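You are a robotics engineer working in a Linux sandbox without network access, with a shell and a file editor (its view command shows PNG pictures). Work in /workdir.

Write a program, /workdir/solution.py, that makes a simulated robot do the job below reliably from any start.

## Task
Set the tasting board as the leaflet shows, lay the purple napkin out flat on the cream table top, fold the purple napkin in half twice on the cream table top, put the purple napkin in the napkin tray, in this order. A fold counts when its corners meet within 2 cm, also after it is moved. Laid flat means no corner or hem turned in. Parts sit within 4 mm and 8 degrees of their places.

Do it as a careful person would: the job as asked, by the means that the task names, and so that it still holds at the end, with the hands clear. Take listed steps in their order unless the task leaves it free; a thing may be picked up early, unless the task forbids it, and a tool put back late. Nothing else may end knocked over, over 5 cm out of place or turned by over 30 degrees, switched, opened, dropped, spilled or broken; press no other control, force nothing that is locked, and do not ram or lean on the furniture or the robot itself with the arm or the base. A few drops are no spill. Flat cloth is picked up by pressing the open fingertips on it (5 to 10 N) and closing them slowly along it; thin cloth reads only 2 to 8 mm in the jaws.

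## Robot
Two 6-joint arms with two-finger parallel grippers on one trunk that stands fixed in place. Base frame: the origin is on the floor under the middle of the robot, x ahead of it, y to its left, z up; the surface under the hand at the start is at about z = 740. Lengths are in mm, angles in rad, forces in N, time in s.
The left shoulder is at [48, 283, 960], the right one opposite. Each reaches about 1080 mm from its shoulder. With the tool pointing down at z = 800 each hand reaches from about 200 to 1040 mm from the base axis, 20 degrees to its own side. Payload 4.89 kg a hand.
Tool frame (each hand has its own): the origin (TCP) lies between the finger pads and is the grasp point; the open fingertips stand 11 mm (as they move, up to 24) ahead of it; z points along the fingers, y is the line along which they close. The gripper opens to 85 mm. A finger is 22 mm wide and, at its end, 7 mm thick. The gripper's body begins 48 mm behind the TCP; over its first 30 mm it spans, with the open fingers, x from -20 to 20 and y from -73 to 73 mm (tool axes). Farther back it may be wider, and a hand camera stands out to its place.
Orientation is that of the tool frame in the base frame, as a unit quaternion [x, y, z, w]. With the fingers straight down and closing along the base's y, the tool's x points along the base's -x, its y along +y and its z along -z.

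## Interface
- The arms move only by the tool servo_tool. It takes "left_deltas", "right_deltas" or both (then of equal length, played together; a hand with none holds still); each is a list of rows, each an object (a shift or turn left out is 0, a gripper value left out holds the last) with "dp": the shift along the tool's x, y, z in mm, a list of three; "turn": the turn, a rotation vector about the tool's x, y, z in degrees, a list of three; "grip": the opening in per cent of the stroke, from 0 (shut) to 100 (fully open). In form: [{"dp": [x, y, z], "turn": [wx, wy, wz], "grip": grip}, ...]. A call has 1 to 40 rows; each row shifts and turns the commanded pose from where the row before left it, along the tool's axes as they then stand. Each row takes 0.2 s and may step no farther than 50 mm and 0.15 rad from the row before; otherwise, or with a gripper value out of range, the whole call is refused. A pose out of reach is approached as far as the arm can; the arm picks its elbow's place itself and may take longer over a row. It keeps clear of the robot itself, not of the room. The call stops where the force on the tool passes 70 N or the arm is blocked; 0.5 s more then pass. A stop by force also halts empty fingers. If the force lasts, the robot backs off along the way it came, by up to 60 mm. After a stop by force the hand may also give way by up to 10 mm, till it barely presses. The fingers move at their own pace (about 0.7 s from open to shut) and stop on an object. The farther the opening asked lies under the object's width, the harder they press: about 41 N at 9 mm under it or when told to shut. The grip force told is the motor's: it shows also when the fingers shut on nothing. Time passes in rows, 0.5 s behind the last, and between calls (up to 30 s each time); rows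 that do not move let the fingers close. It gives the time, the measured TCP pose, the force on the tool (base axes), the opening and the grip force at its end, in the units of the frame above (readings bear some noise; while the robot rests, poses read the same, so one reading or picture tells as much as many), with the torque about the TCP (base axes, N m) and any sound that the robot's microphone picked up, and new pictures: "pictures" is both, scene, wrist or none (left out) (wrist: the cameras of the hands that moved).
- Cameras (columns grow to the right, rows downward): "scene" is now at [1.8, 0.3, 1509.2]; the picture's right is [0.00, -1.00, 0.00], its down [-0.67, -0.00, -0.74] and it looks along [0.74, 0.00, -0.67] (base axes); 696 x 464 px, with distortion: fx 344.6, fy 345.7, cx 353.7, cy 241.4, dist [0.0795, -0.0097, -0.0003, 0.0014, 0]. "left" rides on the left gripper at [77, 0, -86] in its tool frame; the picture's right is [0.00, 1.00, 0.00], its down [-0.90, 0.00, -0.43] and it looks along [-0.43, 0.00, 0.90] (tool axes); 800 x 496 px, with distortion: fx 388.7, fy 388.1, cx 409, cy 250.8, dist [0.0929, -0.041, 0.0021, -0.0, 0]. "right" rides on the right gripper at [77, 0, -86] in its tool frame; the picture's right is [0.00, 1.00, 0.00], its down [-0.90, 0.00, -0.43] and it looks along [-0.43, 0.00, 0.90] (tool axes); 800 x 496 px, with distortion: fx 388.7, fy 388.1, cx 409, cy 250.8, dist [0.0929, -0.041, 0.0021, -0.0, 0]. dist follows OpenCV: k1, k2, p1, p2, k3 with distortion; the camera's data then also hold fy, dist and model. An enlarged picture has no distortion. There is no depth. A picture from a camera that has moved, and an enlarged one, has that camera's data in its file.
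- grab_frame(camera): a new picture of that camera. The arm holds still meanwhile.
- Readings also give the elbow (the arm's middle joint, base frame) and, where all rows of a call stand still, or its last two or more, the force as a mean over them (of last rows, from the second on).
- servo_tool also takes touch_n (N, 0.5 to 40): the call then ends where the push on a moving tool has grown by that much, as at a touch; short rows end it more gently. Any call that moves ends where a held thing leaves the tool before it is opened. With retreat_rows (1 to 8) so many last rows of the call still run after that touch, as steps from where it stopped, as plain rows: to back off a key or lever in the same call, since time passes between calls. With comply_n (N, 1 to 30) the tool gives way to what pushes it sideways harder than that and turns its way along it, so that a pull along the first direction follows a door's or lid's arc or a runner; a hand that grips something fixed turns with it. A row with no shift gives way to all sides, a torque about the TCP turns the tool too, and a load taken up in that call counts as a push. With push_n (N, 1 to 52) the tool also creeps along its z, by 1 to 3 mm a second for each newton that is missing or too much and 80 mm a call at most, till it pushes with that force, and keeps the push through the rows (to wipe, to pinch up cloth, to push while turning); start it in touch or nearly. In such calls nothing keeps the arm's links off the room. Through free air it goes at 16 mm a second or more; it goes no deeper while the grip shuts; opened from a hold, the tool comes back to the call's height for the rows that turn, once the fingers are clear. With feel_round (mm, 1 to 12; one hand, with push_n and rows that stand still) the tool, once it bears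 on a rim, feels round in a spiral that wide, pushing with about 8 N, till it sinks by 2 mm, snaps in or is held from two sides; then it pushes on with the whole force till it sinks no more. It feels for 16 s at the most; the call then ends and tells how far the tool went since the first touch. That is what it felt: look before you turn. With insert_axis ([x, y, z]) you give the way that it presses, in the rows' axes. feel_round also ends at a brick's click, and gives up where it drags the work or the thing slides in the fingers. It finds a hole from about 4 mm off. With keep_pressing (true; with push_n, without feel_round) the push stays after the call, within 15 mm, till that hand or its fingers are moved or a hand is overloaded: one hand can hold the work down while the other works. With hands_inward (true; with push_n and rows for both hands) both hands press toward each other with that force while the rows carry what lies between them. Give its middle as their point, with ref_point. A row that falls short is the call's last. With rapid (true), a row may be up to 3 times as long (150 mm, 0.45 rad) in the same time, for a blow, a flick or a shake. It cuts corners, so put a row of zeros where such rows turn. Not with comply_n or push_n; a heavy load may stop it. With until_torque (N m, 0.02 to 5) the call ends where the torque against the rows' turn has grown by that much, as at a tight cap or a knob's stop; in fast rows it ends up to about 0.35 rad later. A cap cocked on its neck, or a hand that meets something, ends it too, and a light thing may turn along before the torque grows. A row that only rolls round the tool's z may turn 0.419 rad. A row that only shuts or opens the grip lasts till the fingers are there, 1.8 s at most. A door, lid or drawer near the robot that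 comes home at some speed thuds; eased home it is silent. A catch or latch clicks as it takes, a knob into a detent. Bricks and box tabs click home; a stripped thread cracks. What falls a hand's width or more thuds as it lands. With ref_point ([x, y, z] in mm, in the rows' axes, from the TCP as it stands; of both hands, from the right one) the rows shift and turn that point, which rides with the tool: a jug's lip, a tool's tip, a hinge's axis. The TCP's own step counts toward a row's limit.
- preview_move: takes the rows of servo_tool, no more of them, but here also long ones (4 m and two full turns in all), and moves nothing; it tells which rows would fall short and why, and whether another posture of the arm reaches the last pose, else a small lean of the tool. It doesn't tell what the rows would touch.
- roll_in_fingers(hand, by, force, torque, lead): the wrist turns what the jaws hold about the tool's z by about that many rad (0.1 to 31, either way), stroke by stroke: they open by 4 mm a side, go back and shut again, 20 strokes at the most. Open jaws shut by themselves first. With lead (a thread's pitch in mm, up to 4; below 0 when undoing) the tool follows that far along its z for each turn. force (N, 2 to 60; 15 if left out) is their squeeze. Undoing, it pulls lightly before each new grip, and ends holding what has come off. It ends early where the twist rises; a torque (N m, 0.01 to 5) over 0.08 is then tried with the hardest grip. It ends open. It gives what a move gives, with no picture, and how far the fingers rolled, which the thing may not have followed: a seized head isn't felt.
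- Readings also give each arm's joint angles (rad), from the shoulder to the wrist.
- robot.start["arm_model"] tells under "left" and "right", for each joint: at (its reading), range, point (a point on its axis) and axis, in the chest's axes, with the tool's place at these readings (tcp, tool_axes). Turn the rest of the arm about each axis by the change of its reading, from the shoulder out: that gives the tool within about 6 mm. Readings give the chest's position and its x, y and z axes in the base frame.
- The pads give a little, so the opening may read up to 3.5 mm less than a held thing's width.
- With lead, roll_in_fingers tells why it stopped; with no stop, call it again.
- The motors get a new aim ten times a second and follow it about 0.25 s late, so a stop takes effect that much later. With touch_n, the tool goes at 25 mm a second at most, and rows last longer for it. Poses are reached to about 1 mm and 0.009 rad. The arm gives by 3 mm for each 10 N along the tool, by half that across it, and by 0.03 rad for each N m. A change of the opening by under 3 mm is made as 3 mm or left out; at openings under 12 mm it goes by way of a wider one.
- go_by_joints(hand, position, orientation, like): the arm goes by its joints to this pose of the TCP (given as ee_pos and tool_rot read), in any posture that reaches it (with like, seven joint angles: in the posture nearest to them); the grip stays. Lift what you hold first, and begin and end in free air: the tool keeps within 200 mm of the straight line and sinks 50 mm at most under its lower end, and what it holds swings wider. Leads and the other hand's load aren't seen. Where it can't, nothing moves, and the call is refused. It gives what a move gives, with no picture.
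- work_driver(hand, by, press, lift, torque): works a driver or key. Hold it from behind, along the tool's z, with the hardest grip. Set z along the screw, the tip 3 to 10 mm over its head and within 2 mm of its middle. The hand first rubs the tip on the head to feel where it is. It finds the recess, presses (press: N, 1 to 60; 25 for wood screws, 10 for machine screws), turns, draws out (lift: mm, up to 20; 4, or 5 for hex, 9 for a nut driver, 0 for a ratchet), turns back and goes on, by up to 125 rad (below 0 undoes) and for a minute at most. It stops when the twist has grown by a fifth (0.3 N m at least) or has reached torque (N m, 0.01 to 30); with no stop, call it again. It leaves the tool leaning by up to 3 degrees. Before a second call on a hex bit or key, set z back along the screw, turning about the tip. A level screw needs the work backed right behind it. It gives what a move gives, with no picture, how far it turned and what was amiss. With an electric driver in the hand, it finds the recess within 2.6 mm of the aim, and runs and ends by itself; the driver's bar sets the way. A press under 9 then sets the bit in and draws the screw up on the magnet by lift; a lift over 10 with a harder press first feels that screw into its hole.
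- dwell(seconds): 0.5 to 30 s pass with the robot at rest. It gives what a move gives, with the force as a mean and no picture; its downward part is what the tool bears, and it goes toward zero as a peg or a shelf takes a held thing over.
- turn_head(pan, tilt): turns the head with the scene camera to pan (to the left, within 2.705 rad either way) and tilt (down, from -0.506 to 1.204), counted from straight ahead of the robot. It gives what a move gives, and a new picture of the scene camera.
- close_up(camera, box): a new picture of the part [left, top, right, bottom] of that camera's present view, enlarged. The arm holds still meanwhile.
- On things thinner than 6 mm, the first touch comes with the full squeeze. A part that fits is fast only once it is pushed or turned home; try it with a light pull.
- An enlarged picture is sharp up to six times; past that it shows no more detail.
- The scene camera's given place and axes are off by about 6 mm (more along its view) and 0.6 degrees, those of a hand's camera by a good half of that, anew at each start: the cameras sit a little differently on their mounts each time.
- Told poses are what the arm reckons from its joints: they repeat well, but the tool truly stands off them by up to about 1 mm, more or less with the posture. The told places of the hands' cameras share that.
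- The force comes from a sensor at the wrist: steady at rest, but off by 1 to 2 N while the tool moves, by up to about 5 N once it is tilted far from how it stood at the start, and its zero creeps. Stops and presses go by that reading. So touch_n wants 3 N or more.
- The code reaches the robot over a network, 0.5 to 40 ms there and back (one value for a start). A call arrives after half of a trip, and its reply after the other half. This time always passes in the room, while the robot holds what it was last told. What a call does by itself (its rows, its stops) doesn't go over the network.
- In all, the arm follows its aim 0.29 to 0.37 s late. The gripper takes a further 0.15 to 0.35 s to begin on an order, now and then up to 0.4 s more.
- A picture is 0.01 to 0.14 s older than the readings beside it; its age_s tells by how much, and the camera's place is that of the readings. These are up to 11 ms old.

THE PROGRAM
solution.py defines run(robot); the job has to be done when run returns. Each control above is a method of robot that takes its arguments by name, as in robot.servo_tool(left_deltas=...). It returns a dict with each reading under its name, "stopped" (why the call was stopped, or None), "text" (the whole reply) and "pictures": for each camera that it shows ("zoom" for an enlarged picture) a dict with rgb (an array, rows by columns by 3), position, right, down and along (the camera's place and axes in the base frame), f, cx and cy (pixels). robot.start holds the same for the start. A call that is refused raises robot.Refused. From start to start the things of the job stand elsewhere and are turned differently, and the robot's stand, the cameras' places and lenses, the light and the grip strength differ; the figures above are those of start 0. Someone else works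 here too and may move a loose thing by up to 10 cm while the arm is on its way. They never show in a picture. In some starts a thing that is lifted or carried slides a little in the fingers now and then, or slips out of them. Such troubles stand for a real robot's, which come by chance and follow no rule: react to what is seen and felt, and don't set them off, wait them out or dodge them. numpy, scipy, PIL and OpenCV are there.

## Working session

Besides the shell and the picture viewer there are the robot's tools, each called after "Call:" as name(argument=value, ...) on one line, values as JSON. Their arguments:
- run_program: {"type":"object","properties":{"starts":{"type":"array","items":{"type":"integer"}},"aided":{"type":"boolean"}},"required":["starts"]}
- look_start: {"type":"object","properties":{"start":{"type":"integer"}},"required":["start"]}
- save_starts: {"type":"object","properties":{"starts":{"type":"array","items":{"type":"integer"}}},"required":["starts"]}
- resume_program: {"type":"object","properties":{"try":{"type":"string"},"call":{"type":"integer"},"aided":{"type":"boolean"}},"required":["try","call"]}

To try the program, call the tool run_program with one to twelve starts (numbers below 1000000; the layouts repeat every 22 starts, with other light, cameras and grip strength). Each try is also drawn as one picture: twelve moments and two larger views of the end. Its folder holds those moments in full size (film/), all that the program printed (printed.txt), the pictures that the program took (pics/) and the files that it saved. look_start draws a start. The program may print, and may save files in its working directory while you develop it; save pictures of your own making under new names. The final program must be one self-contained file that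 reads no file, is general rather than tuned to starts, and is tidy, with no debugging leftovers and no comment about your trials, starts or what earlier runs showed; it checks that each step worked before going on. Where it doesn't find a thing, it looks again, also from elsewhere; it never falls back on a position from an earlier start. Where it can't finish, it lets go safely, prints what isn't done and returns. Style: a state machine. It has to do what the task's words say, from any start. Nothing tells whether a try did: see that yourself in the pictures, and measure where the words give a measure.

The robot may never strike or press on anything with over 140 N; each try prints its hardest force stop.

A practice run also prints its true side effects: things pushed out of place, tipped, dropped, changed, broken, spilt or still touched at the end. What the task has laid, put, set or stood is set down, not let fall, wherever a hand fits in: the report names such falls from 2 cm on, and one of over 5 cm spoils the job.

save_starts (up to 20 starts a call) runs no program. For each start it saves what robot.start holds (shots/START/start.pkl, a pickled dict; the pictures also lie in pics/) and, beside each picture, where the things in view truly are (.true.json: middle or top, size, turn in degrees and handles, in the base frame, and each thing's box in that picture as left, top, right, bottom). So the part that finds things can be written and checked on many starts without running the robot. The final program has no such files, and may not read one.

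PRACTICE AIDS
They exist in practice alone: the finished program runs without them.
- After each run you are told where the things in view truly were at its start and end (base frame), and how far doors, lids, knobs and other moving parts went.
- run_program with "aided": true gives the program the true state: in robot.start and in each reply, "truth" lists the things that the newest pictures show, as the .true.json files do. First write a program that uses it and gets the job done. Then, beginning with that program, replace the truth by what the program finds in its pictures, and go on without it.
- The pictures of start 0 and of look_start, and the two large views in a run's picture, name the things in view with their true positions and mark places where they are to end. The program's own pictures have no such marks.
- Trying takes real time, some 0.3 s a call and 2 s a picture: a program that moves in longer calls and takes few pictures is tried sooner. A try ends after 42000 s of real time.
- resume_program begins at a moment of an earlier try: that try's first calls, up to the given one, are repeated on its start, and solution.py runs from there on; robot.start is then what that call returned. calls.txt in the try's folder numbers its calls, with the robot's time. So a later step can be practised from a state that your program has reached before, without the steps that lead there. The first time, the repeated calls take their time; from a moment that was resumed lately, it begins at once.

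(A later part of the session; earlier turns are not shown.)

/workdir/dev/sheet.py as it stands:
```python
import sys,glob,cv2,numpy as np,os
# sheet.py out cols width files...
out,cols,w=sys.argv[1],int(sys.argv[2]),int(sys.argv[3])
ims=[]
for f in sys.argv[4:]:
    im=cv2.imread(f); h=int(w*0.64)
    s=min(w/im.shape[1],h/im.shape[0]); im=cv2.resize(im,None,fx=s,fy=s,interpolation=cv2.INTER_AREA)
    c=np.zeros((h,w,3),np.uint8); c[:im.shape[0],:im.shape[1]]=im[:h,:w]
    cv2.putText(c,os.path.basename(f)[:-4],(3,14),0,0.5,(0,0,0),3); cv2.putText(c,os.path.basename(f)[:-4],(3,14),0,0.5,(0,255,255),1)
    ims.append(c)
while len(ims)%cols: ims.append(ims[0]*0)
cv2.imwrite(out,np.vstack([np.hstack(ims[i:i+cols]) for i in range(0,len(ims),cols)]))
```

Call:
run_program(starts=[17,39,61,83,105,127,149,171,193,215], aided=true)

```text
start 17: the program ran to its end; ended at 187 s after 71 calls; force stops 0; side effects: none; picture: runs/014_start17/film.png
truly, at the start (base frame, mm): tasting board middle [1011.0, -95.0, 751.0], turned 77.0 degrees; tasting cup middle [771.0, -143.0, 759.0], turned 41.0 degrees; name sign middle [864.0, -375.0, 778.0], turned -96.0 degrees; tasting cup middle [661.0, -147.0, 759.0], turned -89.0 degrees; name sign middle [858.0, -434.0, 778.0], turned -96.0 degrees; tasting cup middle [695.0, -418.0, 759.0], turned -67.0 degrees; name sign middle [876.0, -255.0, 778.0], turned -96.0 degrees; tasting cup middle [656.0, -278.0, 759.0], turned 145.0 degrees; name sign middle [870.0, -315.0, 778.0], turned -96.0 degrees; purple napkin middle [732.0, 56.0, 756.0], its own corners [[836.0, 76.0, 741.0], [828.0, -16.0, 741.0], [683.0, -28.0, 742.0], [718.0, 160.0, 741.0]], 35% lying open; cream table top top [860.0, 0.0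, 740.0], turned -90.0 degrees; napkin tray top [768.0, 345.0, 745.0], turned -82.0 degrees; sign holder middle [867.0, -345.0, 748.0], turned -96.0 degrees; napkin tray middle [768.0, 345.0, 750.0], turned -82.0 degrees
truly, at the end (base frame, mm): tasting board middle [1011.0, -95.0, 751.0], turned 77.0 degrees; tasting cup middle [771.0, -143.0, 759.0], turned 41.0 degrees; name sign middle [864.0, -375.0, 778.0], turned -96.0 degrees; tasting cup middle [661.0, -147.0, 759.0], turned -89.0 degrees; name sign middle [858.0, -434.0, 778.0], turned -96.0 degrees; tasting cup middle [695.0, -418.0, 759.0], turned -67.0 degrees; name sign middle [876.0, -255.0, 778.0], turned -96.0 degrees; tasting cup middle [656.0, -278.0, 759.0], turned 145.0 degrees; name sign middle [870.0, -315.0, 778.0], turned -96.0 degrees; purple napkin middle [777.0, 354.0, 750.0], its own corners [[697.0, 397.0, 755.0], [697.0, 388.0, 755.0], [720.0, 439.0, 754.0], [723.0, 394.0, 750.0]], 28% lying open; cream table top top [860.0, 0.0, 740.0], turned -90.0 degrees; napkin tray top [770.0, 345.0, 745.0], turned -82.0 degrees; napkin tray middle [770.0, 345.0, 750.0], turned -82.0 degrees; sign holder middle [867.0, -345.0, 748.0], turned -96.0 degrees
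[28, 0, 16, 5, 2, 2.2, 0]
flat 0.96 [289, 276, 286, 275] f1 [-13, -19] [-3, 26] w2 [1.5, 3.2] [741, 770] w2 [1.5, 2.0] [759, 785] f2 [[-9, -14], [-5, -10], [4, 11], [10, 12]] w4 2.4 [742, 741, 757, 755] st [[-12, -8], [-12, -16], [11, 34], [14, -10]]

start 39: the program ran to its end; ended at 190 s after 71 calls; force stops 0; side effects: none; picture: runs/014_start39/film.png
truly, at the start (base frame, mm): tasting board middle [1011.0, -95.0, 751.0], turned 77.0 degrees; tasting cup middle [771.0, -144.0, 759.0], turned 41.0 degrees; name sign middle [864.0, -375.0, 778.0], turned -96.0 degrees; tasting cup middle [661.0, -147.0, 759.0], turned -89.0 degrees; name sign middle [857.0, -435.0, 778.0], turned -96.0 degrees; tasting cup middle [694.0, -418.0, 759.0], turned -67.0 degrees; name sign middle [876.0, -256.0, 778.0], turned -96.0 degrees; tasting cup middle [656.0, -278.0, 759.0], turned 145.0 degrees; name sign middle [870.0, -315.0, 778.0], turned -96.0 degrees; purple napkin middle [732.0, 55.0, 756.0], its own corners [[836.0, 75.0, 741.0], [828.0, -16.0, 741.0], [683.0, -28.0, 742.0], [718.0, 160.0, 741.0]], 35% lying open; cream table top top [860.0, 0.0, 740.0], turned -90.0 degrees; napkin tray top [768.0, 344.0, 745.0], turned -82.0 degrees; sign holder middle [867.0, -345.0, 748.0], turned -96.0 degrees
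truly, at the end (base frame, mm): tasting board middle [1011.0, -95.0, 751.0], turned 77.0 degrees; tasting cup middle [771.0, -144.0, 759.0], turned 41.0 degrees; name sign middle [864.0, -375.0, 778.0], turned -96.0 degrees; tasting cup middle [661.0, -147.0, 759.0], turned -89.0 degrees; name sign middle [857.0, -435.0, 778.0], turned -96.0 degrees; tasting cup middle [694.0, -418.0, 759.0], turned -67.0 degrees; name sign middle [876.0, -256.0, 778.0], turned -96.0 degrees; tasting cup middle [656.0, -278.0, 759.0], turned 145.0 degrees; name sign middle [870.0, -315.0, 778.0], turned -96.0 degrees; purple napkin middle [742.0, 327.0, 758.0], its own corners [[669.0, 198.0, 741.0], [641.0, 267.0, 777.0], [697.0, 398.0, 756.0], [722.0, 386.0, 757.0]], 33% lying open; cream table top top [860.0, 0.0, 740.0], turned -90.0 degrees; napkin tray top [768.0, 344.0, 745.0], turned -82.0 degrees; napkin tray middle [768.0, 344.0, 750.0], turned -82.0 degrees; sign holder middle [867.0, -345.0, 748.0], turned -96.0 degrees
[34, 0, 10, 2, 0, 2.2, 0]
flat 0.96 [290, 276, 292, 284] f1 [-8, -2] [4, 11] w2 [2.4, 2.4] [741, 776] w2 [1.6, 3.6] [760, 776] f2 [[-18, -14], [-2, -12], [8, 10], [12, 16]] w4 10.0 [741, 742, 766, 756] st [[-13, -114], [-41, -45], [15, 86], [40, 74]]

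start 61: the program ran to its end; ended at 150 s after 53 calls; force stops 0; side effects: none; picture: runs/014_start61/film.png
truly, at the start (base frame, mm): tasting board middle [1011.0, -95.0, 751.0], turned 77.0 degrees; tasting cup middle [771.0, -144.0, 759.0], turned 41.0 degrees; name sign middle [864.0, -375.0, 778.0], turned -96.0 degrees; tasting cup middle [661.0, -147.0, 759.0], turned -89.0 degrees; name sign middle [857.0, -435.0, 778.0], turned -96.0 degrees; tasting cup middle [694.0, -418.0, 759.0], turned -67.0 degrees; name sign middle [876.0, -256.0, 778.0], turned -96.0 degrees; tasting cup middle [656.0, -278.0, 759.0], turned 145.0 degrees; name sign middle [870.0, -315.0, 778.0], turned -96.0 degrees; purple napkin middle [732.0, 55.0, 756.0], its own corners [[836.0, 75.0, 741.0], [828.0, -16.0, 741.0], [683.0, -28.0, 742.0], [718.0, 160.0, 741.0]], 35% lying open; cream table top top [860.0, 0.0, 740.0], turned -90.0 degrees; napkin tray top [768.0, 344.0, 745.0], turned -82.0 degrees; sign holder middle [867.0, -345.0, 748.0], turned -96.0 degrees
truly, at the end (base frame, mm): tasting board middle [1011.0, -95.0, 751.0], turned 77.0 degrees; tasting cup middle [771.0, -144.0, 759.0], turned 41.0 degrees; name sign middle [864.0, -375.0, 778.0], turned -96.0 degrees; tasting cup middle [661.0, -147.0, 759.0], turned -89.0 degrees; name sign middle [857.0, -435.0, 778.0], turned -96.0 degrees; tasting cup middle [694.0, -418.0, 759.0], turned -67.0 degrees; name sign middle [876.0, -256.0, 778.0], turned -96.0 degrees; tasting cup middle [656.0, -278.0, 759.0], turned 145.0 degrees; name sign middle [870.0, -315.0, 778.0], turned -96.0 degrees; purple napkin middle [758.0, 89.0, 745.0], its own corners [[659.0, 103.0, 741.0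], [702.0, 148.0, 741.0], [709.0, 148.0, 741.0], [744.0, 186.0, 760.0]], 32% lying open; cream table top top [860.0, 0.0, 740.0], turned -90.0 degrees; napkin tray middle [768.0, 344.0, 750.0], turned -82.0 degrees; sign holder middle [867.0, -345.0, 748.0], turned -96.0 degrees
[34, 0, 16, 5, 2, 2.2, 1]
flat 0.96 [287, 278, 289, 276] f1 [-12, -18] [6, 21] w2 [2.7, 1.6] [761, 764] f2 [[-44, -43], [-2, 2], [6, 2], [40, 40]]

start 83: the program ran to its end; ended at 176 s after 64 calls; force stops 0; side effects: none; picture: runs/014_start83/film.png
truly, at the start (base frame, mm): tasting board middle [1011.0, -95.0, 751.0], turned 77.0 degrees; tasting cup middle [771.0, -144.0, 759.0], turned 41.0 degrees; name sign middle [864.0, -375.0, 778.0], turned -96.0 degrees; tasting cup middle [661.0, -147.0, 759.0], turned -89.0 degrees; name sign middle [857.0, -435.0, 778.0], turned -96.0 degrees; tasting cup middle [694.0, -418.0, 759.0], turned -67.0 degrees; name sign middle [876.0, -256.0, 778.0], turned -96.0 degrees; tasting cup middle [656.0, -278.0, 759.0], turned 145.0 degrees; name sign middle [870.0, -315.0, 778.0], turned -96.0 degrees; purple napkin middle [732.0, 55.0, 756.0], its own corners [[836.0, 75.0, 741.0], [828.0, -16.0, 741.0], [683.0, -28.0, 742.0], [718.0, 160.0, 741.0]], 35% lying open; cream table top top [860.0, 0.0, 740.0], turned -90.0 degrees; napkin tray top [768.0, 344.0, 745.0], turned -82.0 degrees; sign holder middle [867.0, -345.0, 748.0], turned -96.0 degrees; napkin tray middle [768.0, 344.0, 750.0], turned -82.0 degrees
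truly, at the end (base frame, mm): tasting board middle [1011.0, -95.0, 751.0], turned 77.0 degrees; tasting cup middle [771.0, -144.0, 759.0], turned 41.0 degrees; name sign middle [864.0, -375.0, 778.0], turned -96.0 degrees; tasting cup middle [661.0, -147.0, 759.0], turned -89.0 degrees; name sign middle [857.0, -435.0, 778.0], turned -96.0 degrees; tasting cup middle [694.0, -418.0, 759.0], turned -67.0 degrees; name sign middle [876.0, -256.0, 778.0], turned -96.0 degrees; tasting cup middle [656.0, -278.0, 759.0], turned 145.0 degrees; name sign middle [870.0, -315.0, 778.0], turned -96.0 degrees; purple napkin middle [746.0, 322.0, 758.0], its own corners [[699.0, 192.0, 741.0], [644.0, 249.0, 759.0], [714.0, 420.0, 749.0], [702.0, 371.0, 753.0]], 33% lying open; cream table top top [860.0, 0.0, 740.0], turned -90.0 degrees; napkin tray top [771.0, 345.0, 745.0], turned -82.0 degrees; napkin tray middle [771.0, 345.0, 750.0], turned -82.0 degrees; sign holder middle [867.0, -345.0, 748.0], turned -96.0 degrees
[28, 0, 16, 2, 2, 1.2, 0]
flat 0.96 [288, 273, 286, 277] f1 [-4, -19] [11, 15] w2 [2.8, 2.5] [761, 790] f2 [[-11, -2], [-3, -10], [5, 13], [10, -2]] w4 8.4 [743, 743, 762, 746] st [[9, -116], [-46, -59], [24, 112], [12, 63]]

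start 105: the program ran to its end; ended at 186 s after 71 calls; force stops 0; side effects: none; picture: runs/014_start105/film.png
truly, at the start (base frame, mm): tasting board middle [1011.0, -95.0, 751.0], turned 77.0 degrees; tasting cup middle [771.0, -143.0, 759.0], turned 41.0 degrees; name sign middle [864.0, -375.0, 778.0], turned -96.0 degrees; tasting cup middle [661.0, -147.0, 759.0], turned -89.0 degrees; name sign middle [858.0, -434.0, 778.0], turned -96.0 degrees; tasting cup middle [695.0, -418.0, 759.0], turned -67.0 degrees; name sign middle [876.0, -255.0, 778.0], turned -96.0 degrees; tasting cup middle [656.0, -278.0, 759.0], turned 145.0 degrees; name sign middle [870.0, -315.0, 778.0], turned -96.0 degrees; purple napkin middle [732.0, 56.0, 756.0], its own corners [[836.0, 76.0, 741.0], [828.0, -16.0, 741.0], [683.0, -28.0, 742.0], [718.0, 160.0, 741.0]], 35% lying open; cream table top top [860.0, 0.0, 740.0], turned -90.0 degrees; napkin tray top [768.0, 345.0, 745.0], turned -82.0 degrees; napkin tray middle [768.0, 345.0, 750.0], turned -82.0 degrees
truly, at the end (base frame, mm): tasting board middle [1011.0, -95.0, 751.0], turned 77.0 degrees; tasting cup middle [771.0, -143.0, 759.0], turned 41.0 degrees; name sign middle [864.0, -375.0, 778.0], turned -96.0 degrees; tasting cup middle [661.0, -147.0, 759.0], turned -89.0 degrees; name sign middle [858.0, -434.0, 778.0], turned -96.0 degrees; tasting cup middle [695.0, -418.0, 759.0], turned -67.0 degrees; name sign middle [876.0, -255.0, 778.0], turned -96.0 degrees; tasting cup middle [656.0, -278.0, 759.0], turned 145.0 degrees; name sign middle [870.0, -315.0, 778.0], turned -96.0 degrees; purple napkin middle [784.0, 358.0, 749.0], its own corners [[710.0, 406.0, 750.0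], [720.0, 389.0, 747.0], [720.0, 434.0, 755.0], [700.0, 406.0, 760.0]], 27% lying open; cream table top top [860.0, 0.0, 740.0], turned -90.0 degrees; napkin tray top [769.0, 345.0, 745.0], turned -82.0 degrees; napkin tray middle [769.0, 345.0, 750.0], turned -82.0 degrees; sign holder middle [867.0, -345.0, 748.0], turned -96.0 degrees
[34, 0, 16, 5, 2, 2.2, 0]
flat 0.96 [290, 270, 292, 285] f1 [4, -19] [4, 22] w2 [24.8, 26.8] [741, 748] w2 [2.0, 2.0] [761, 773] f2 [[-12, -11], [-4, -14], [8, 11], [8, 14]] w4 2.8 [741, 742, 764, 754] st [[-2, -3], [8, -20], [8, 25], [-12, -3]]

start 127: the program ran to its end; ended at 132 s after 53 calls; force stops 0; side effects: none; picture: runs/014_start127/film.png
truly, at the start (base frame, mm): tasting board middle [1011.0, -95.0, 751.0], turned 77.0 degrees; tasting cup middle [771.0, -144.0, 759.0], turned 41.0 degrees; name sign middle [864.0, -375.0, 778.0], turned -96.0 degrees; tasting cup middle [661.0, -147.0, 759.0], turned -89.0 degrees; name sign middle [857.0, -435.0, 778.0], turned -96.0 degrees; tasting cup middle [694.0, -418.0, 759.0], turned -67.0 degrees; name sign middle [876.0, -256.0, 778.0], turned -96.0 degrees; tasting cup middle [656.0, -278.0, 759.0], turned 145.0 degrees; name sign middle [870.0, -315.0, 778.0], turned -96.0 degrees; purple napkin middle [732.0, 55.0, 756.0], its own corners [[836.0, 75.0, 741.0], [828.0, -16.0, 741.0], [683.0, -28.0, 742.0], [718.0, 160.0, 741.0]], 35% lying open; cream table top top [860.0, 0.0, 740.0], turned -90.0 degrees; napkin tray top [768.0, 344.0, 745.0], turned -82.0 degrees; napkin tray middle [768.0, 344.0, 750.0], turned -82.0 degrees
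truly, at the end (base frame, mm): tasting board middle [1011.0, -95.0, 751.0], turned 77.0 degrees; tasting cup middle [771.0, -144.0, 759.0], turned 41.0 degrees; name sign middle [864.0, -375.0, 778.0], turned -96.0 degrees; tasting cup middle [661.0, -147.0, 759.0], turned -89.0 degrees; name sign middle [857.0, -435.0, 778.0], turned -96.0 degrees; tasting cup middle [694.0, -418.0, 759.0], turned -67.0 degrees; name sign middle [876.0, -256.0, 778.0], turned -96.0 degrees; tasting cup middle [656.0, -278.0, 759.0], turned 145.0 degrees; name sign middle [870.0, -315.0, 778.0], turned -96.0 degrees; purple napkin middle [748.0, 62.0, 745.0], its own corners [[662.0, 97.0, 741.0], [688.0, 100.0, 741.0], [687.0, 124.0, 775.0], [714.0, 133.0, 749.0]], 29% lying open; cream table top top [860.0, 0.0, 740.0], turned -90.0 degrees; napkin tray middle [768.0, 344.0, 750.0], turned -82.0 degrees; sign holder middle [867.0, -345.0, 748.0], turned -96.0 degrees
[34, 0.5, 16, 5, 2, 2.2, 1]
flat 0.97 [287, 277, 293, 283] f1 [-11, -21] [11, 24] w2 [2.1, 2.7] [763, 784] f2 [[-26, -16], [0, -14], [-1, 10], [26, 20]]

start 149: the program ran to its end; ended at 173 s after 71 calls; force stops 0; side effects: none; picture: runs/014_start149/film.png
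truly, at the start (base frame, mm): tasting board middle [1011.0, -95.0, 751.0], turned 77.0 degrees; tasting cup middle [771.0, -143.0, 759.0], turned 41.0 degrees; name sign middle [864.0, -375.0, 778.0], turned -96.0 degrees; tasting cup middle [661.0, -147.0, 759.0], turned -89.0 degrees; name sign middle [858.0, -434.0, 778.0], turned -96.0 degrees; tasting cup middle [695.0, -418.0, 759.0], turned -67.0 degrees; name sign middle [876.0, -255.0, 778.0], turned -96.0 degrees; tasting cup middle [656.0, -278.0, 759.0], turned 145.0 degrees; name sign middle [870.0, -315.0, 778.0], turned -96.0 degrees; purple napkin middle [732.0, 56.0, 756.0], its own corners [[836.0, 76.0, 741.0], [828.0, -16.0, 741.0], [683.0, -28.0, 742.0], [718.0, 160.0, 741.0]], 35% lying open; cream table top top [860.0, 0.0, 740.0], turned -90.0 degrees; napkin tray top [768.0, 345.0, 745.0], turned -82.0 degrees; sign holder middle [867.0, -345.0, 748.0], turned -96.0 degrees; napkin tray middle [768.0, 345.0, 750.0], turned -82.0 degrees
truly, at the end (base frame, mm): tasting board middle [1011.0, -95.0, 751.0], turned 77.0 degrees; tasting cup middle [771.0, -143.0, 759.0], turned 41.0 degrees; name sign middle [864.0, -375.0, 778.0], turned -96.0 degrees; tasting cup middle [661.0, -147.0, 759.0], turned -89.0 degrees; name sign middle [858.0, -434.0, 778.0], turned -96.0 degrees; tasting cup middle [695.0, -418.0, 759.0], turned -67.0 degrees; name sign middle [876.0, -255.0, 778.0], turned -96.0 degrees; tasting cup middle [656.0, -278.0, 759.0], turned 145.0 degrees; name sign middle [870.0, -315.0, 778.0], turned -96.0 degrees; purple napkin middle [750.0, 367.0, 755.0], its own corners [[659.0, 332.0, 769.0], [672.0, 329.0, 765.0], [670.0, 332.0, 769.0], [665.0, 366.0, 760.0]],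 22% lying open; cream table top top [860.0, 0.0, 740.0], turned -90.0 degrees; napkin tray top [768.0, 345.0, 745.0], turned -82.0 degrees; napkin tray middle [768.0, 345.0, 750.0], turned -82.0 degrees; sign holder middle [867.0, -345.0, 748.0], turned -96.0 degrees
[28, 0.5, 16, 5, 0, 1.2, 2]
flat 0.93 [290, 275, 280, 269] f1 [-6, -21] [4, -3] w2 [2.1, 3.3] [767, 781] f2 [[-8, -6], [0, -1], [0, 5], [8, 2]] w4 5.1 [741, 751, 761, 743] st [[-8, -8], [6, -11], [4, -8], [-2, 26]]

start 171: the program ran to its end; ended at 148 s after 53 calls; force stops 0; side effects: none; picture: runs/014_start171/film.png
truly, at the start (base frame, mm): tasting board middle [1011.0, -95.0, 751.0], turned 77.0 degrees; tasting cup middle [771.0, -143.0, 759.0], turned 41.0 degrees; name sign middle [864.0, -375.0, 778.0], turned -96.0 degrees; tasting cup middle [661.0, -147.0, 759.0], turned -89.0 degrees; name sign middle [858.0, -434.0, 778.0], turned -96.0 degrees; tasting cup middle [695.0, -418.0, 759.0], turned -67.0 degrees; name sign middle [876.0, -255.0, 778.0], turned -96.0 degrees; tasting cup middle [656.0, -278.0, 759.0], turned 145.0 degrees; name sign middle [870.0, -315.0, 778.0], turned -96.0 degrees; purple napkin middle [732.0, 56.0, 756.0], its own corners [[836.0, 76.0, 741.0], [828.0, -16.0, 741.0], [683.0, -28.0, 742.0], [718.0, 160.0, 741.0]], 35% lying open; cream table top top [860.0, 0.0, 740.0], turned -90.0 degrees; napkin tray top [768.0, 345.0, 745.0], turned -82.0 degrees; napkin tray middle [768.0, 345.0, 750.0], turned -82.0 degrees; sign holder middle [867.0, -345.0, 748.0], turned -96.0 degrees
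truly, at the end (base frame, mm): tasting board middle [1011.0, -95.0, 751.0], turned 77.0 degrees; tasting cup middle [771.0, -143.0, 759.0], turned 41.0 degrees; name sign middle [864.0, -375.0, 778.0], turned -96.0 degrees; tasting cup middle [661.0, -147.0, 759.0], turned -89.0 degrees; name sign middle [858.0, -434.0, 778.0], turned -96.0 degrees; tasting cup middle [695.0, -418.0, 759.0], turned -67.0 degrees; name sign middle [876.0, -255.0, 778.0], turned -96.0 degrees; tasting cup middle [656.0, -278.0, 759.0], turned 145.0 degrees; name sign middle [870.0, -315.0, 778.0], turned -96.0 degrees; purple napkin middle [739.0, 8.0, 748.0], its own corners [[604.0, 9.0, 744.0], [775.0, -1.0, 746.0], [677.0, 80.0, 763.0], [756.0, 129.0, 756.0]], 35% lying open; cream table top top [860.0, 0.0, 740.0], turned -90.0 degrees; napkin tray top [768.0, 345.0, 745.0], turned -82.0 degrees; napkin tray middle [768.0, 345.0, 750.0], turned -82.0 degrees; sign holder middle [867.0, -345.0, 748.0], turned -96.0 degrees
[28, 0, 16, 2, 2, 1.2, 0]
flat 0.96 [288, 275, 292, 289] f1 [-9, -7] [8, 24] w2 [1.7, 10.4] [761, 775] f2 [[-99, -45], [72, -55], [-26, 26], [53, 75]]

start 193: the program ran to its end; ended at 154 s after 56 calls; force stops 0; side effects: none; picture: runs/014_start193/film.png
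truly, at the start (base frame, mm): tasting board middle [1011.0, -95.0, 751.0], turned 77.0 degrees; tasting cup middle [771.0, -143.0, 759.0], turned 41.0 degrees; name sign middle [864.0, -375.0, 778.0], turned -96.0 degrees; tasting cup middle [661.0, -147.0, 759.0], turned -89.0 degrees; name sign middle [858.0, -434.0, 778.0], turned -96.0 degrees; tasting cup middle [695.0, -418.0, 759.0], turned -67.0 degrees; name sign middle [876.0, -255.0, 778.0], turned -96.0 degrees; tasting cup middle [656.0, -278.0, 759.0], turned 145.0 degrees; name sign middle [870.0, -315.0, 778.0], turned -96.0 degrees; purple napkin middle [732.0, 56.0, 756.0], its own corners [[836.0, 76.0, 741.0], [828.0, -16.0, 741.0], [683.0, -28.0, 742.0], [718.0, 160.0, 741.0]], 35% lying open; cream table top top [860.0, 0.0, 740.0], turned -90.0 degrees; napkin tray top [768.0, 345.0, 745.0], turned -82.0 degrees; napkin tray middle [768.0, 345.0, 750.0], turned -82.0 degrees; sign holder middle [867.0, -345.0, 748.0], turned -96.0 degrees
truly, at the end (base frame, mm): tasting board middle [1011.0, -95.0, 751.0], turned 77.0 degrees; tasting cup middle [661.0, -147.0, 759.0], turned -89.0 degrees; tasting cup middle [656.0, -278.0, 759.0], turned 145.0 degrees; purple napkin middle [745.0, 48.0, 743.0], its own corners [[892.0, 94.0, 741.0], [598.0, 90.0, 741.0], [621.0, 151.0, 745.0], [893.0, 87.0, 741.0]], 52% lying open; napkin tray top [768.0, 345.0, 745.0], turned -82.0 degrees; napkin tray middle [768.0, 345.0, 750.0], turned -82.0 degrees; sign holder middle [867.0, -345.0, 748.0], turned -96.0 degrees
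[28, 0, 10, 5, 1, 2.2, 1]
flat 0.91 [289, 244, 277, 283] f1 [2, -6] [7, 28] w2 [1.5, 1.5] [741, 773] w2 [1.5, 1.5] [741, 786] w2 [1.5, 2.2] [741, 779]

start 215: the program ran to its end; ended at 103 s after 35 calls; force stops 0; side effects: none; picture: runs/014_start215/film.png
truly, at the start (base frame, mm): tasting board middle [1011.0, -95.0, 751.0], turned 77.0 degrees; tasting cup middle [771.0, -143.0, 759.0], turned 41.0 degrees; name sign middle [864.0, -375.0, 778.0], turned -96.0 degrees; tasting cup middle [661.0, -147.0, 759.0], turned -89.0 degrees; name sign middle [858.0, -434.0, 778.0], turned -96.0 degrees; tasting cup middle [695.0, -418.0, 759.0], turned -67.0 degrees; name sign middle [876.0, -255.0, 778.0], turned -96.0 degrees; tasting cup middle [656.0, -278.0, 759.0], turned 145.0 degrees; name sign middle [870.0, -315.0, 778.0], turned -96.0 degrees; purple napkin middle [732.0, 56.0, 756.0], its own corners [[836.0, 76.0, 741.0], [828.0, -16.0, 741.0], [683.0, -28.0, 742.0], [718.0, 160.0, 741.0]], 35% lying open; cream table top top [860.0, 0.0, 740.0], turned -90.0 degrees; napkin tray top [768.0, 345.0, 745.0], turned -82.0 degrees; napkin tray middle [768.0, 345.0, 750.0], turned -82.0 degrees; sign holder middle [867.0, -345.0, 748.0], turned -96.0 degrees
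truly, at the end (base frame, mm): tasting board middle [1011.0, -95.0, 751.0], turned 77.0 degrees; tasting cup middle [771.0, -143.0, 759.0], turned 41.0 degrees; name sign middle [864.0, -375.0, 778.0], turned -96.0 degrees; tasting cup middle [661.0, -147.0, 759.0], turned -89.0 degrees; name sign middle [858.0, -434.0, 778.0], turned -96.0 degrees; tasting cup middle [695.0, -418.0, 759.0], turned -67.0 degrees; name sign middle [876.0, -255.0, 778.0], turned -96.0 degrees; tasting cup middle [656.0, -278.0, 759.0], turned 145.0 degrees; name sign middle [870.0, -315.0, 778.0], turned -96.0 degrees; purple napkin middle [888.0, 56.0, 748.0], its own corners [[870.0, 27.0, 741.0], [816.0, 183.0, 741.0], [914.0, 132.0, 763.0], [924.0, -92.0, 742.0]], 42% lying open; cream table top top [860.0, 0.0, 740.0], turned -90.0 degrees; napkin tray top [768.0, 345.0, 745.0], turned -82.0 degrees; napkin tray middle [768.0, 345.0, 750.0], turned -82.0 degrees; sign holder middle [867.0, -345.0, 748.0], turned -96.0 degrees
[34, 0, 10, 5, 0, 2.2, 1]
flat 0.93 [289, 250, 288, 289] f1 [54, -119] [98, -51]
```

```bash
cd /workdir; for s in 17 39 61 83 105 127 149 171 193 215; do echo == $s; grep -E "VAR|P1|P2|STRETCH|AIM|NAP fold1 (hung|over)|NAP fold1 \(" runs/014_start$s/log.txt | sed 's/\.0//g; s/   NAP //' | cut -c1-140; done; grep -h -E "reach|short|clear" runs/014_*/log.txt | cut -c1-260 | head
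```

```text
== 17
VAR {'a': 28, 'k': 0, 'push': 16, 'steps': 5, 'rel': 2, 'tl2': 2.2, 'stow': 0}
STRETCH 278
P1 {'left': 2, 'right': 1.5} [-2, -2, 0] [6, -5, 12]
STRETCH 272
fold1 hung ([[935, 149, 794], [657, 185, 755], [612, 183, 1045], [883, 192, 1035]], 0.14, 1054)
fold1 over ([[955, 117, 741], [670, 105, 741], [659, 8, 863], [934, -12, 848]], 0.51, 870)
fold1 over ([[958, 130, 741], [676, 110, 741], [673, 85, 760], [945, 102, 747]], 0.47, 768)
AIM fold1 [946, 102, 748] [678, 91, 748]
fold1 ([[961, 132, 741], [672, 112, 741], [669, 138, 748], [948, 113, 741]], 0.51, 763)
P2 {'left': 1.5, 'right': 3.2} [-22, -18, -21] [10, 10, 8]
P2 {'left': 1.5, 'right': 2} [-12, -2, -3] [13, 15, 23]
STRETCH 123
AIM fold2 [697, 109, 753] [697, -11, 753]
== 39
VAR {'a': 34, 'k': 0, 'push': 10, 'steps': 2, 'rel': 0, 'tl2': 2.2, 'stow': 0}
STRETCH 283
P1 {'left': 2, 'right': 1.6} [-5, 0, -7] [-5, 4, 14]
STRETCH 273
fold1 hung ([[913, 161, 781], [630, 176, 771], [624, 194, 1046], [886, 198, 1028]], 0.15, 1046)
fold1 over ([[920, 107, 741], [634, 96, 741], [645, 63, 816], [909, 46, 793]], 0.49, 816)
fold1 over ([[922, 113, 741], [638, 100, 741], [650, 87, 765], [913, 98, 742]], 0.48, 765)
AIM fold1 [911, 92, 749] [645, 81, 750]
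fold1 ([[922, 113, 741], [635, 96, 741], [639, 107, 756], [914, 111, 742]], 0.49, 756)
P2 {'left': 2.4, 'right': 2.4} [-24, -12, -22] [-4, -4, 13]
P2 {'left': 1.6, 'right': 3.6} [-5, -6, -3] [4, 4, 13]
STRETCH 121
AIM fold2 [699, 103, 751] [699, -13, 753]
== 61
VAR {'a': 34, 'k': 0, 'push': 16, 'steps': 5, 'rel': 2, 'tl2': 2.2, 'stow': 1}
STRETCH 280
P1 {'left': 2.4, 'right': 2.4} [-1, -2, 0] [-1, 0, 3]
STRETCH 274
fold1 hung ([[921, 164, 792], [642, 197, 770], [616, 188, 1033], [884, 192, 1035]], 0.13, 1054)
fold1 over ([[943, 99, 741], [657, 98, 741], [660, 59, 799], [925, 29, 799]], 0.45, 819)
fold1 over ([[945, 105, 741], [661, 101, 741], [666, 83, 746], [934, 84, 748]], 0.49, 767)
AIM fold1 [934, 84, 748] [666, 83, 748]
fold1 ([[952, 111, 741], [661, 99, 741], [667, 120, 741], [940, 93, 741]], 0.52, 762)
P2 {'left': 2.7, 'right': 1.6} [-9, -8, -1] [4, 4, 2]
STRETCH 124
AIM fold2 [719, 136, 753] [717, 17, 752]
== 83
VAR {'a': 28, 'k': 0, 'push': 16, 'steps': 2, 'rel': 2, 'tl2': 1.2, 'stow': 0}
STRETCH 279
P1 {'left': 1.9, 'right': 1.6} [-5, -4, -1] [-2, 1, 13]
STRETCH 277
fold1 hung ([[926, 134, 791], [654, 184, 758], [615, 193, 1048], [883, 193, 1035]], 0.15, 1052)
fold1 over ([[960, 116, 741], [674, 102, 741], [666, 21, 865], [936, -12, 848]], 0.51, 869)
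fold1 over ([[962, 136, 741], [681, 98, 741], [682, 89, 761], [950, 104, 746]], 0.48, 764)
AIM fold1 [953, 101, 748] [680, 87, 748]
fold1 ([[965, 141, 741], [677, 101, 741], [688, 116, 758], [961, 122, 742]], 0.51, 758)
P2 {'left': 2.8, 'right': 2.5} [-7, -8, -1] [8, 10, 28]
STRETCH 119
AIM fold2 [704, 124, 751] [703, 8, 751]
== 105
VAR {'a': 34, 'k': 0, 'push': 16, 'steps': 5, 'rel': 2, 'tl2': 2.2, 'stow': 0}
STRETCH 280
P1 {'left': 2, 'right': 1.6} [1, 2, 1] [-6, 4, 15]
STRETCH 278
fold1 hung ([[928, 147, 785], [653, 191, 760], [618, 195, 1050], [889, 187, 1036]], 0.13, 1050)
fold1 over ([[959, 124, 741], [674, 103, 741], [669, 28, 867], [941, -14, 852]], 0.51, 867)
fold1 over ([[962, 140, 741], [679, 101, 741], [685, 94, 763], [954, 105, 748]], 0.49, 763)
AIM fold1 [952, 108, 747] [680, 89, 748]
fold1 ([[963, 143, 741], [679, 102, 741], [683, 124, 749], [967, 124, 741]], 0.51, 755)
P2 {'left': 24.8, 'right': 26.8} [-16, 0, -29] [-8, 22, -22]
P2 {'left': 2, 'right': 2} [-8, -7, -1] [5, 7, 11]
STRETCH 119
AIM fold2 [694, 99, 753] [695, -14, 753]
== 127
VAR {'a': 34, 'k': 0.5, 'push': 16, 'steps': 5, 'rel': 2, 'tl2': 2.2, 'stow': 1}
STRETCH 279
P1 {'left': 2.1, 'right': 1.7} [-1, -1, 1] [1, -1, 9]
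STRETCH 259
fold1 hung ([[928, 134, 794], [654, 182, 755], [622, 188, 1044], [876, 192, 1036]], 0.17, 1053)
fold1 over ([[953, 111, 741], [666, 108, 741], [662, 7, 862], [918, -13, 852]], 0.51, 872)
fold1 over ([[955, 127, 741], [666, 108, 741], [681, 91, 759], [936, 96, 750]], 0.48, 767)
AIM fold1 [937, 96, 748] [683, 92, 749]
fold1 ([[958, 131, 741], [664, 108, 741], [675, 132, 754], [947, 110, 741]], 0.5, 759)
P2 {'left': 2.1, 'right': 2.7} [-10, -9, 0] [18, 16, 21]
STRETCH 121
AIM fold2 [704, 104, 752] [704, -10, 751]
== 149
VAR {'a': 28, 'k': 0.5, 'push': 16, 'steps': 5, 'rel': 0, 'tl2': 1.2, 'stow': 2}
STRETCH 280
P1 {'left': 2.1, 'right': 1.5} [-4, -3, 2] [-5, 5, 2]
STRETCH 280
fold1 hung ([[934, 173, 777], [650, 190, 745], [618, 196, 1037], [885, 193, 1037]], 0.18, 1050)
fold1 over ([[947, 135, 741], [660, 131, 741], [670, 103, 802], [933, 66, 800]], 0.52, 814)
fold1 over ([[952, 157, 741], [661, 130, 741], [673, 121, 750], [938, 123, 749]], 0.5, 762)
AIM fold1 [940, 120, 748] [668, 116, 748]
fold1 ([[952, 157, 741], [661, 130, 741], [665, 127, 751], [946, 136, 744]], 0.5, 757)
P2 {'left': 2.1, 'right': 3.3} [1, 1, 3] [4, 5, 17]
STRETCH 118
AIM fold2 [692, 115, 752] [693, 2, 752]
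== 171
VAR {'a': 28, 'k': 0, 'push': 16, 'steps': 2, 'rel': 2, 'tl2': 1.2, 'stow': 0}
STRETCH 279
P1 {'left': 2, 'right': 1.7} [-6, -6, 0] [1, -1, 12]
STRETCH 279
fold1 hung ([[929, 155, 783], [649, 186, 756], [613, 190, 1046], [882, 195, 1036]], 0.15, 1046)
fold1 over ([[949, 128, 741], [663, 111, 741], [664, 83, 812], [931, 53, 800]], 0.48, 813)
fold1 over ([[954, 137, 741], [664, 121, 741], [670, 96, 759], [939, 118, 748]], 0.47, 760)
AIM fold1 [943, 113, 749] [671, 97, 748]
fold1 ([[960, 143, 741], [666, 123, 741], [674, 147, 751], [951, 136, 742]], 0.52, 755)
P2 {'left': 1.7, 'right': 10.4} [-12, -5, -2] [8, 8, 12]
STRETCH 117
AIM fold2 [695, 60, 752] [696, -55, 753]
== 193
VAR {'a': 28, 'k': 0, 'push': 10, 'steps': 5, 'rel': 1, 'tl2': 2.2, 'stow': 1}
STRETCH 274
P1 {'left': 1.5, 'right': 1.9} [1, 0, 1] [-3, 2, 8]
STRETCH 281
fold1 hung ([[902, 161, 777], [621, 200, 784], [614, 192, 1043], [887, 189, 1034]], 0.15, 1057)
fold1 over ([[920, 98, 741], [633, 89, 741], [636, 50, 807], [911, 35, 801]], 0.46, 822)
fold1 over ([[920, 98, 741], [638, 93, 741], [641, 77, 755], [915, 82, 749]], 0.48, 770)
AIM fold1 [914, 83, 748] [638, 73, 747]
fold1 ([[920, 98, 741], [634, 91, 741], [641, 119, 741], [922, 92, 741]], 0.52, 759)
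P2 {'left': 1.5, 'right': 1.5} [-19, -20, -24] [2, 21, 8]
P2 {'left': 1.5, 'right': 1.5} [-17, -24, -23] [5, 23, 22]
P2 {'left': 1.5, 'right': 2.2} [-19, -33, -23] [9, 24, 15]
== 215
VAR {'a': 34, 'k': 0, 'push': 10, 'steps': 5, 'rel': 0, 'tl2': 2.2, 'stow': 1}
STRETCH 280
P1 {'left': 2.1, 'right': 9.9} [0, 1, 3] [-4, -2, -3]
STRETCH 274
fold1 hung ([[912, 132, 785], [767, 188, 741], [855, 272, 785], [885, 191, 1037]], 0.16, 1052)
fold1 over ([[870, 27, 741], [816, 183, 741], [916, 133, 761], [886, -42, 862]], 0.38, 877)
fold1 over ([[870, 27, 741], [816, 183, 741], [916, 133, 761], [886, -42, 857]], 0.38, 872)
AIM fold1 [886, -42, 854] [649, -1, 861]
fold1 ([[870, 27, 741], [816, 183, 741], [914, 132, 763], [924, -92, 742]], 0.42, 773)
t 93.8 w 792 l [931.5, -7.0, 873.0] F[-2.1, 0.0, 0.8] w2.0 g24 r [664.5, 22.8, 875.5] F[2.6, -0.6, -0.4] w1.6 g24  ['right hand out of reach, approached as far as the arm can: row 6 (row 6: the arm would meet the other arm; short by 8.0 ']
t 78.8 w 669 l [912.3, -10.2, 873.5] F[-0.8, 0.7, -0.1] w2.1 g28 r [663.6, 8.9, 876.5] F[0.4, -1.7, -0.1] w1.7 g28  ['right hand out of reach, approached as far as the arm can: row 5 (row 5: the arm would meet the other arm; short by 9.0 ']
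t 83.9 w 686 l [927.5, -8.8, 871.7] F[-3.5, 0.6, 0.3] w2.0 g23 r [664.4, 13.2, 875.4] F[2.2, -0.2, 0.6] w1.5 g23  ['right hand out of reach, approached as far as the arm can: row 6 (row 6: the arm would meet the other arm; short by 13.0']
t 92.8 w 777 l [880.7, -39.8, 882.1] F[-0.3, -0.3, 0.1] w2.1 g25 r [649.2, -1.4, 884.6] F[-0.4, -0.1, 0.2] w0.7 g0  ['left hand out of reach, approached as far as the arm can: row 4 (row 4: the arm would meet the other arm; short by 5.0 m', 'right hand out of 
t 93.7 w 789 l [880.8, -39.8, 877.1] F[-1.3, -0.3, 0.3] w2.1 g25 r [649.1, -1.6, 884.6] F[-0.6, -0.1, 0.5] w0.7 g0  ['right hand out of reach, approached as far as the arm can: row 1 (row 1: the arm would meet the other arm; short by 15.0']
t 89.4 w 714 l [930.4, -11.6, 873.1] F[-2.3, 0.2, -0.3] w2.5 g6 r [664.0, 19.0, 875.9] F[2.1, -0.4, -0.4] w1.6 g27  ['right hand out of reach, approached as far as the arm can: row 6 (row 6: the arm would meet the other arm; short by 11.0']
```

```bash
cd /workdir; grep -h -E "^end" runs/014_*/log.txt; for s in 17 39 61 83 127 149 193; do echo == $s; grep -E "NAP (hung|laid|fold1 back|fold2 hung|fold2 over|fold2 \()" runs/014_start$s/log.txt | sed 's/\.0//g; s/   NAP //' | cut -c1-140; done; ls runs/014_start17/pics | grep png | tr '\n' ' '
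```

```text
end 08:07:51
end 08:04:11
end 08:07:52
end 08:07:49
end 08:05:21
== 17
hung ([[1013, 201, 769], [961, -73, 776], [974, -74, 1033], [971, 193, 1039]], 0.14, 1043)
laid ([[878, 213, 741], [874, -75, 741], [619, -75, 744], [618, 194, 751]], 0.93, 758)
fold1 back ([[945, 84, 741], [663, 128, 741], [613, -38, 873], [883, -27, 861]], 0.52, 881)
fold2 hung ([[623, 101, 755], [603, 116, 1034], [630, 132, 1059], [624, 125, 770]], 08, 1059)
fold2 over ([[669, 106, 741], [719, 106, 799], [746, 123, 824], [693, 123, 760]], 0.27, 824)
fold2 over ([[669, 107, 741], [684, 107, 751], [711, 123, 776], [693, 124, 760]], 0.26, 776)
fold2 ([[669, 108, 742], [673, 112, 741], [682, 133, 763], [688, 134, 755]], 0.28, 763)
== 39
hung ([[1011, 209, 767], [962, -65, 766], [973, -79, 1032], [972, 198, 1032]], 0.13, 1045)
laid ([[877, 222, 741], [878, -68, 741], [620, -79, 743], [618, 197, 742]], 0.94, 756)
fold1 back ([[916, 90, 741], [630, 108, 741], [622, -24, 878], [888, -20, 852]], 0.5, 878)
fold2 hung ([[623, 92, 755], [609, 111, 1032], [619, 120, 1048], [622, 126, 773]], 08, 1052)
fold2 over ([[668, 98, 741], [728, 98, 797], [738, 107, 812], [700, 123, 758]], 0.28, 817)
fold2 over ([[668, 98, 741], [693, 98, 749], [703, 107, 764], [704, 121, 758]], 0.26, 769)
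fold2 ([[668, 98, 741], [685, 100, 741], [694, 122, 768], [699, 128, 756]], 0.27, 768)
== 61
hung ([[1014, 204, 770], [966, -68, 772], [972, -73, 1035], [972, 196, 1038]], 0.14, 1047)
laid ([[880, 205, 741], [860, -84, 741], [617, -74, 746], [619, 196, 748]], 0.9, 759)
fold1 back ([[935, 74, 741], [652, 114, 741], [617, -32, 861], [884, -28, 861]], 0.48, 880)
fold2 hung ([[621, 108, 753], [607, 110, 1034], [620, 122, 1037], [621, 164, 801]], 0.1, 1060)
fold2 over ([[663, 100, 741], [746, 129, 800], [758, 141, 802], [742, 186, 760]], 0.32, 825)
fold2 over ([[661, 100, 741], [710, 128, 752], [723, 140, 755], [741, 187, 760]], 0.3, 778)
fold2 ([[659, 103, 741], [702, 148, 741], [709, 148, 741], [744, 186, 760]], 0.32, 768)
== 83
hung ([[1012, 204, 768], [957, -70, 773], [975, -74, 1034], [969, 194, 1040]], 0.14, 1043)
laid ([[872, 221, 741], [876, -66, 741], [619, -76, 745], [617, 194, 753]], 0.94, 759)
fold1 back ([[946, 84, 741], [663, 127, 741], [616, -28, 875], [884, -28, 861]], 0.53, 880)
fold2 hung ([[614, 122, 761], [608, 111, 1031], [628, 131, 1059], [644, 124, 772]], 08, 1059)
fold2 over ([[676, 127, 750], [731, 116, 798], [751, 136, 824], [697, 130, 750]], 0.27, 824)
fold2 over ([[675, 130, 748], [696, 117, 750], [716, 136, 777], [697, 132, 745]], 0.25, 777)
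fold2 ([[673, 132, 742], [681, 124, 743], [689, 147, 767], [694, 132, 746]], 0.27, 767)
== 127
hung ([[1013, 205, 770], [963, -68, 772], [975, -75, 1031], [974, 195, 1035]], 0.14, 1047)
laid ([[872, 211, 741], [861, -76, 741], [618, -75, 745], [618, 196, 746]], 0.93, 761)
fold1 back ([[945, 85, 741], [661, 126, 741], [623, -32, 872], [876, -27, 862]], 0.54, 881)
fold2 hung ([[608, 97, 753], [605, 107, 1034], [633, 132, 1055], [610, 125, 785]], 08, 1055)
fold2 over ([[663, 94, 741], [728, 95, 799], [756, 121, 821], [712, 132, 756]], 0.3, 821)
fold2 over ([[662, 95, 741], [693, 95, 752], [722, 120, 773], [709, 130, 751]], 0.28, 773)
fold2 ([[662, 97, 741], [688, 100, 741], [687, 124, 775], [714, 133, 749]], 0.29, 775)
== 149
hung ([[1018, 206, 768], [962, -64, 767], [972, -76, 1035], [973, 196, 1032]], 0.13, 1043)
laid ([[878, 219, 741], [873, -71, 741], [616, -75, 747], [618, 196, 742]], 0.92, 755)
fold1 back ([[942, 112, 741], [658, 149, 741], [618, -25, 864], [885, -27, 863]], 0.6, 876)
fold2 hung ([[618, 106, 752], [616, 117, 1038], [620, 121, 1053], [618, 110, 768]], 07, 1053)
fold2 over ([[670, 117, 741], [729, 115, 803], [733, 119, 817], [686, 123, 748]], 0.26, 817)
fold2 over ([[670, 119, 741], [693, 115, 755], [697, 119, 770], [686, 127, 742]], 0.26, 770)
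fold2 ([[671, 119, 741], [679, 124, 751], [678, 130, 761], [686, 127, 742]], 0.27, 761)
== 193
hung ([[1009, 193, 768], [934, -74, 778], [972, -67, 1033], [974, 191, 1034]], 0.14, 1047)
laid ([[882, 196, 741], [855, -92, 741], [616, -68, 743], [620, 189, 744]], 0.9, 765)
fold1 back ([[915, 85, 741], [629, 98, 741], [614, -28, 870], [886, -30, 861]], 0.48, 884)
000_left.png 000_right.png 000_scene.png 005_right.png 011_left.png 018_scene.png 019_left.png 019_right.png 022_left.png 022_right.png 023_left.png 023_right.png 030_left.png 030_right.png 037_scene.png 038_left.png 038_right.png 039_left.png 039_right.png 041_left.png 041_right.png 044_left.png 044_right.png 045_left.png 045_right.png 046_zoom.png 047_left.png 047_right.png 049_zoom.png 055_left.png 055_right.png 058_left.png 058_right.png 064_left.png 064_right.png 070_scene.png 071_left.png 071_right.png 072_left.png 072_right.png 073_left.png 073_right.png 076_left.png 076_right.png 077_left.png 077_right.png 079_zoom.png 080_left.png 080_right.png 081_zoom.png 086_left.png 089_scene.png 090_left.png 092_left.png 093_left.png 093_right.png 
```

```bash
cd /workdir; d=runs/014_start17/pics; python3 dev/sheet.py pics/a.png 3 600 $d/023_left.png $d/030_left.png $d/030_right.png $d/018_scene.png $d/038_left.png $d/038_right.png $d/045_left.png $d/046_zoom.png $d/049_zoom.png $d/077_left.png $d/079_zoom.png $d/081_zoom.png
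```

```text
(no output)
```

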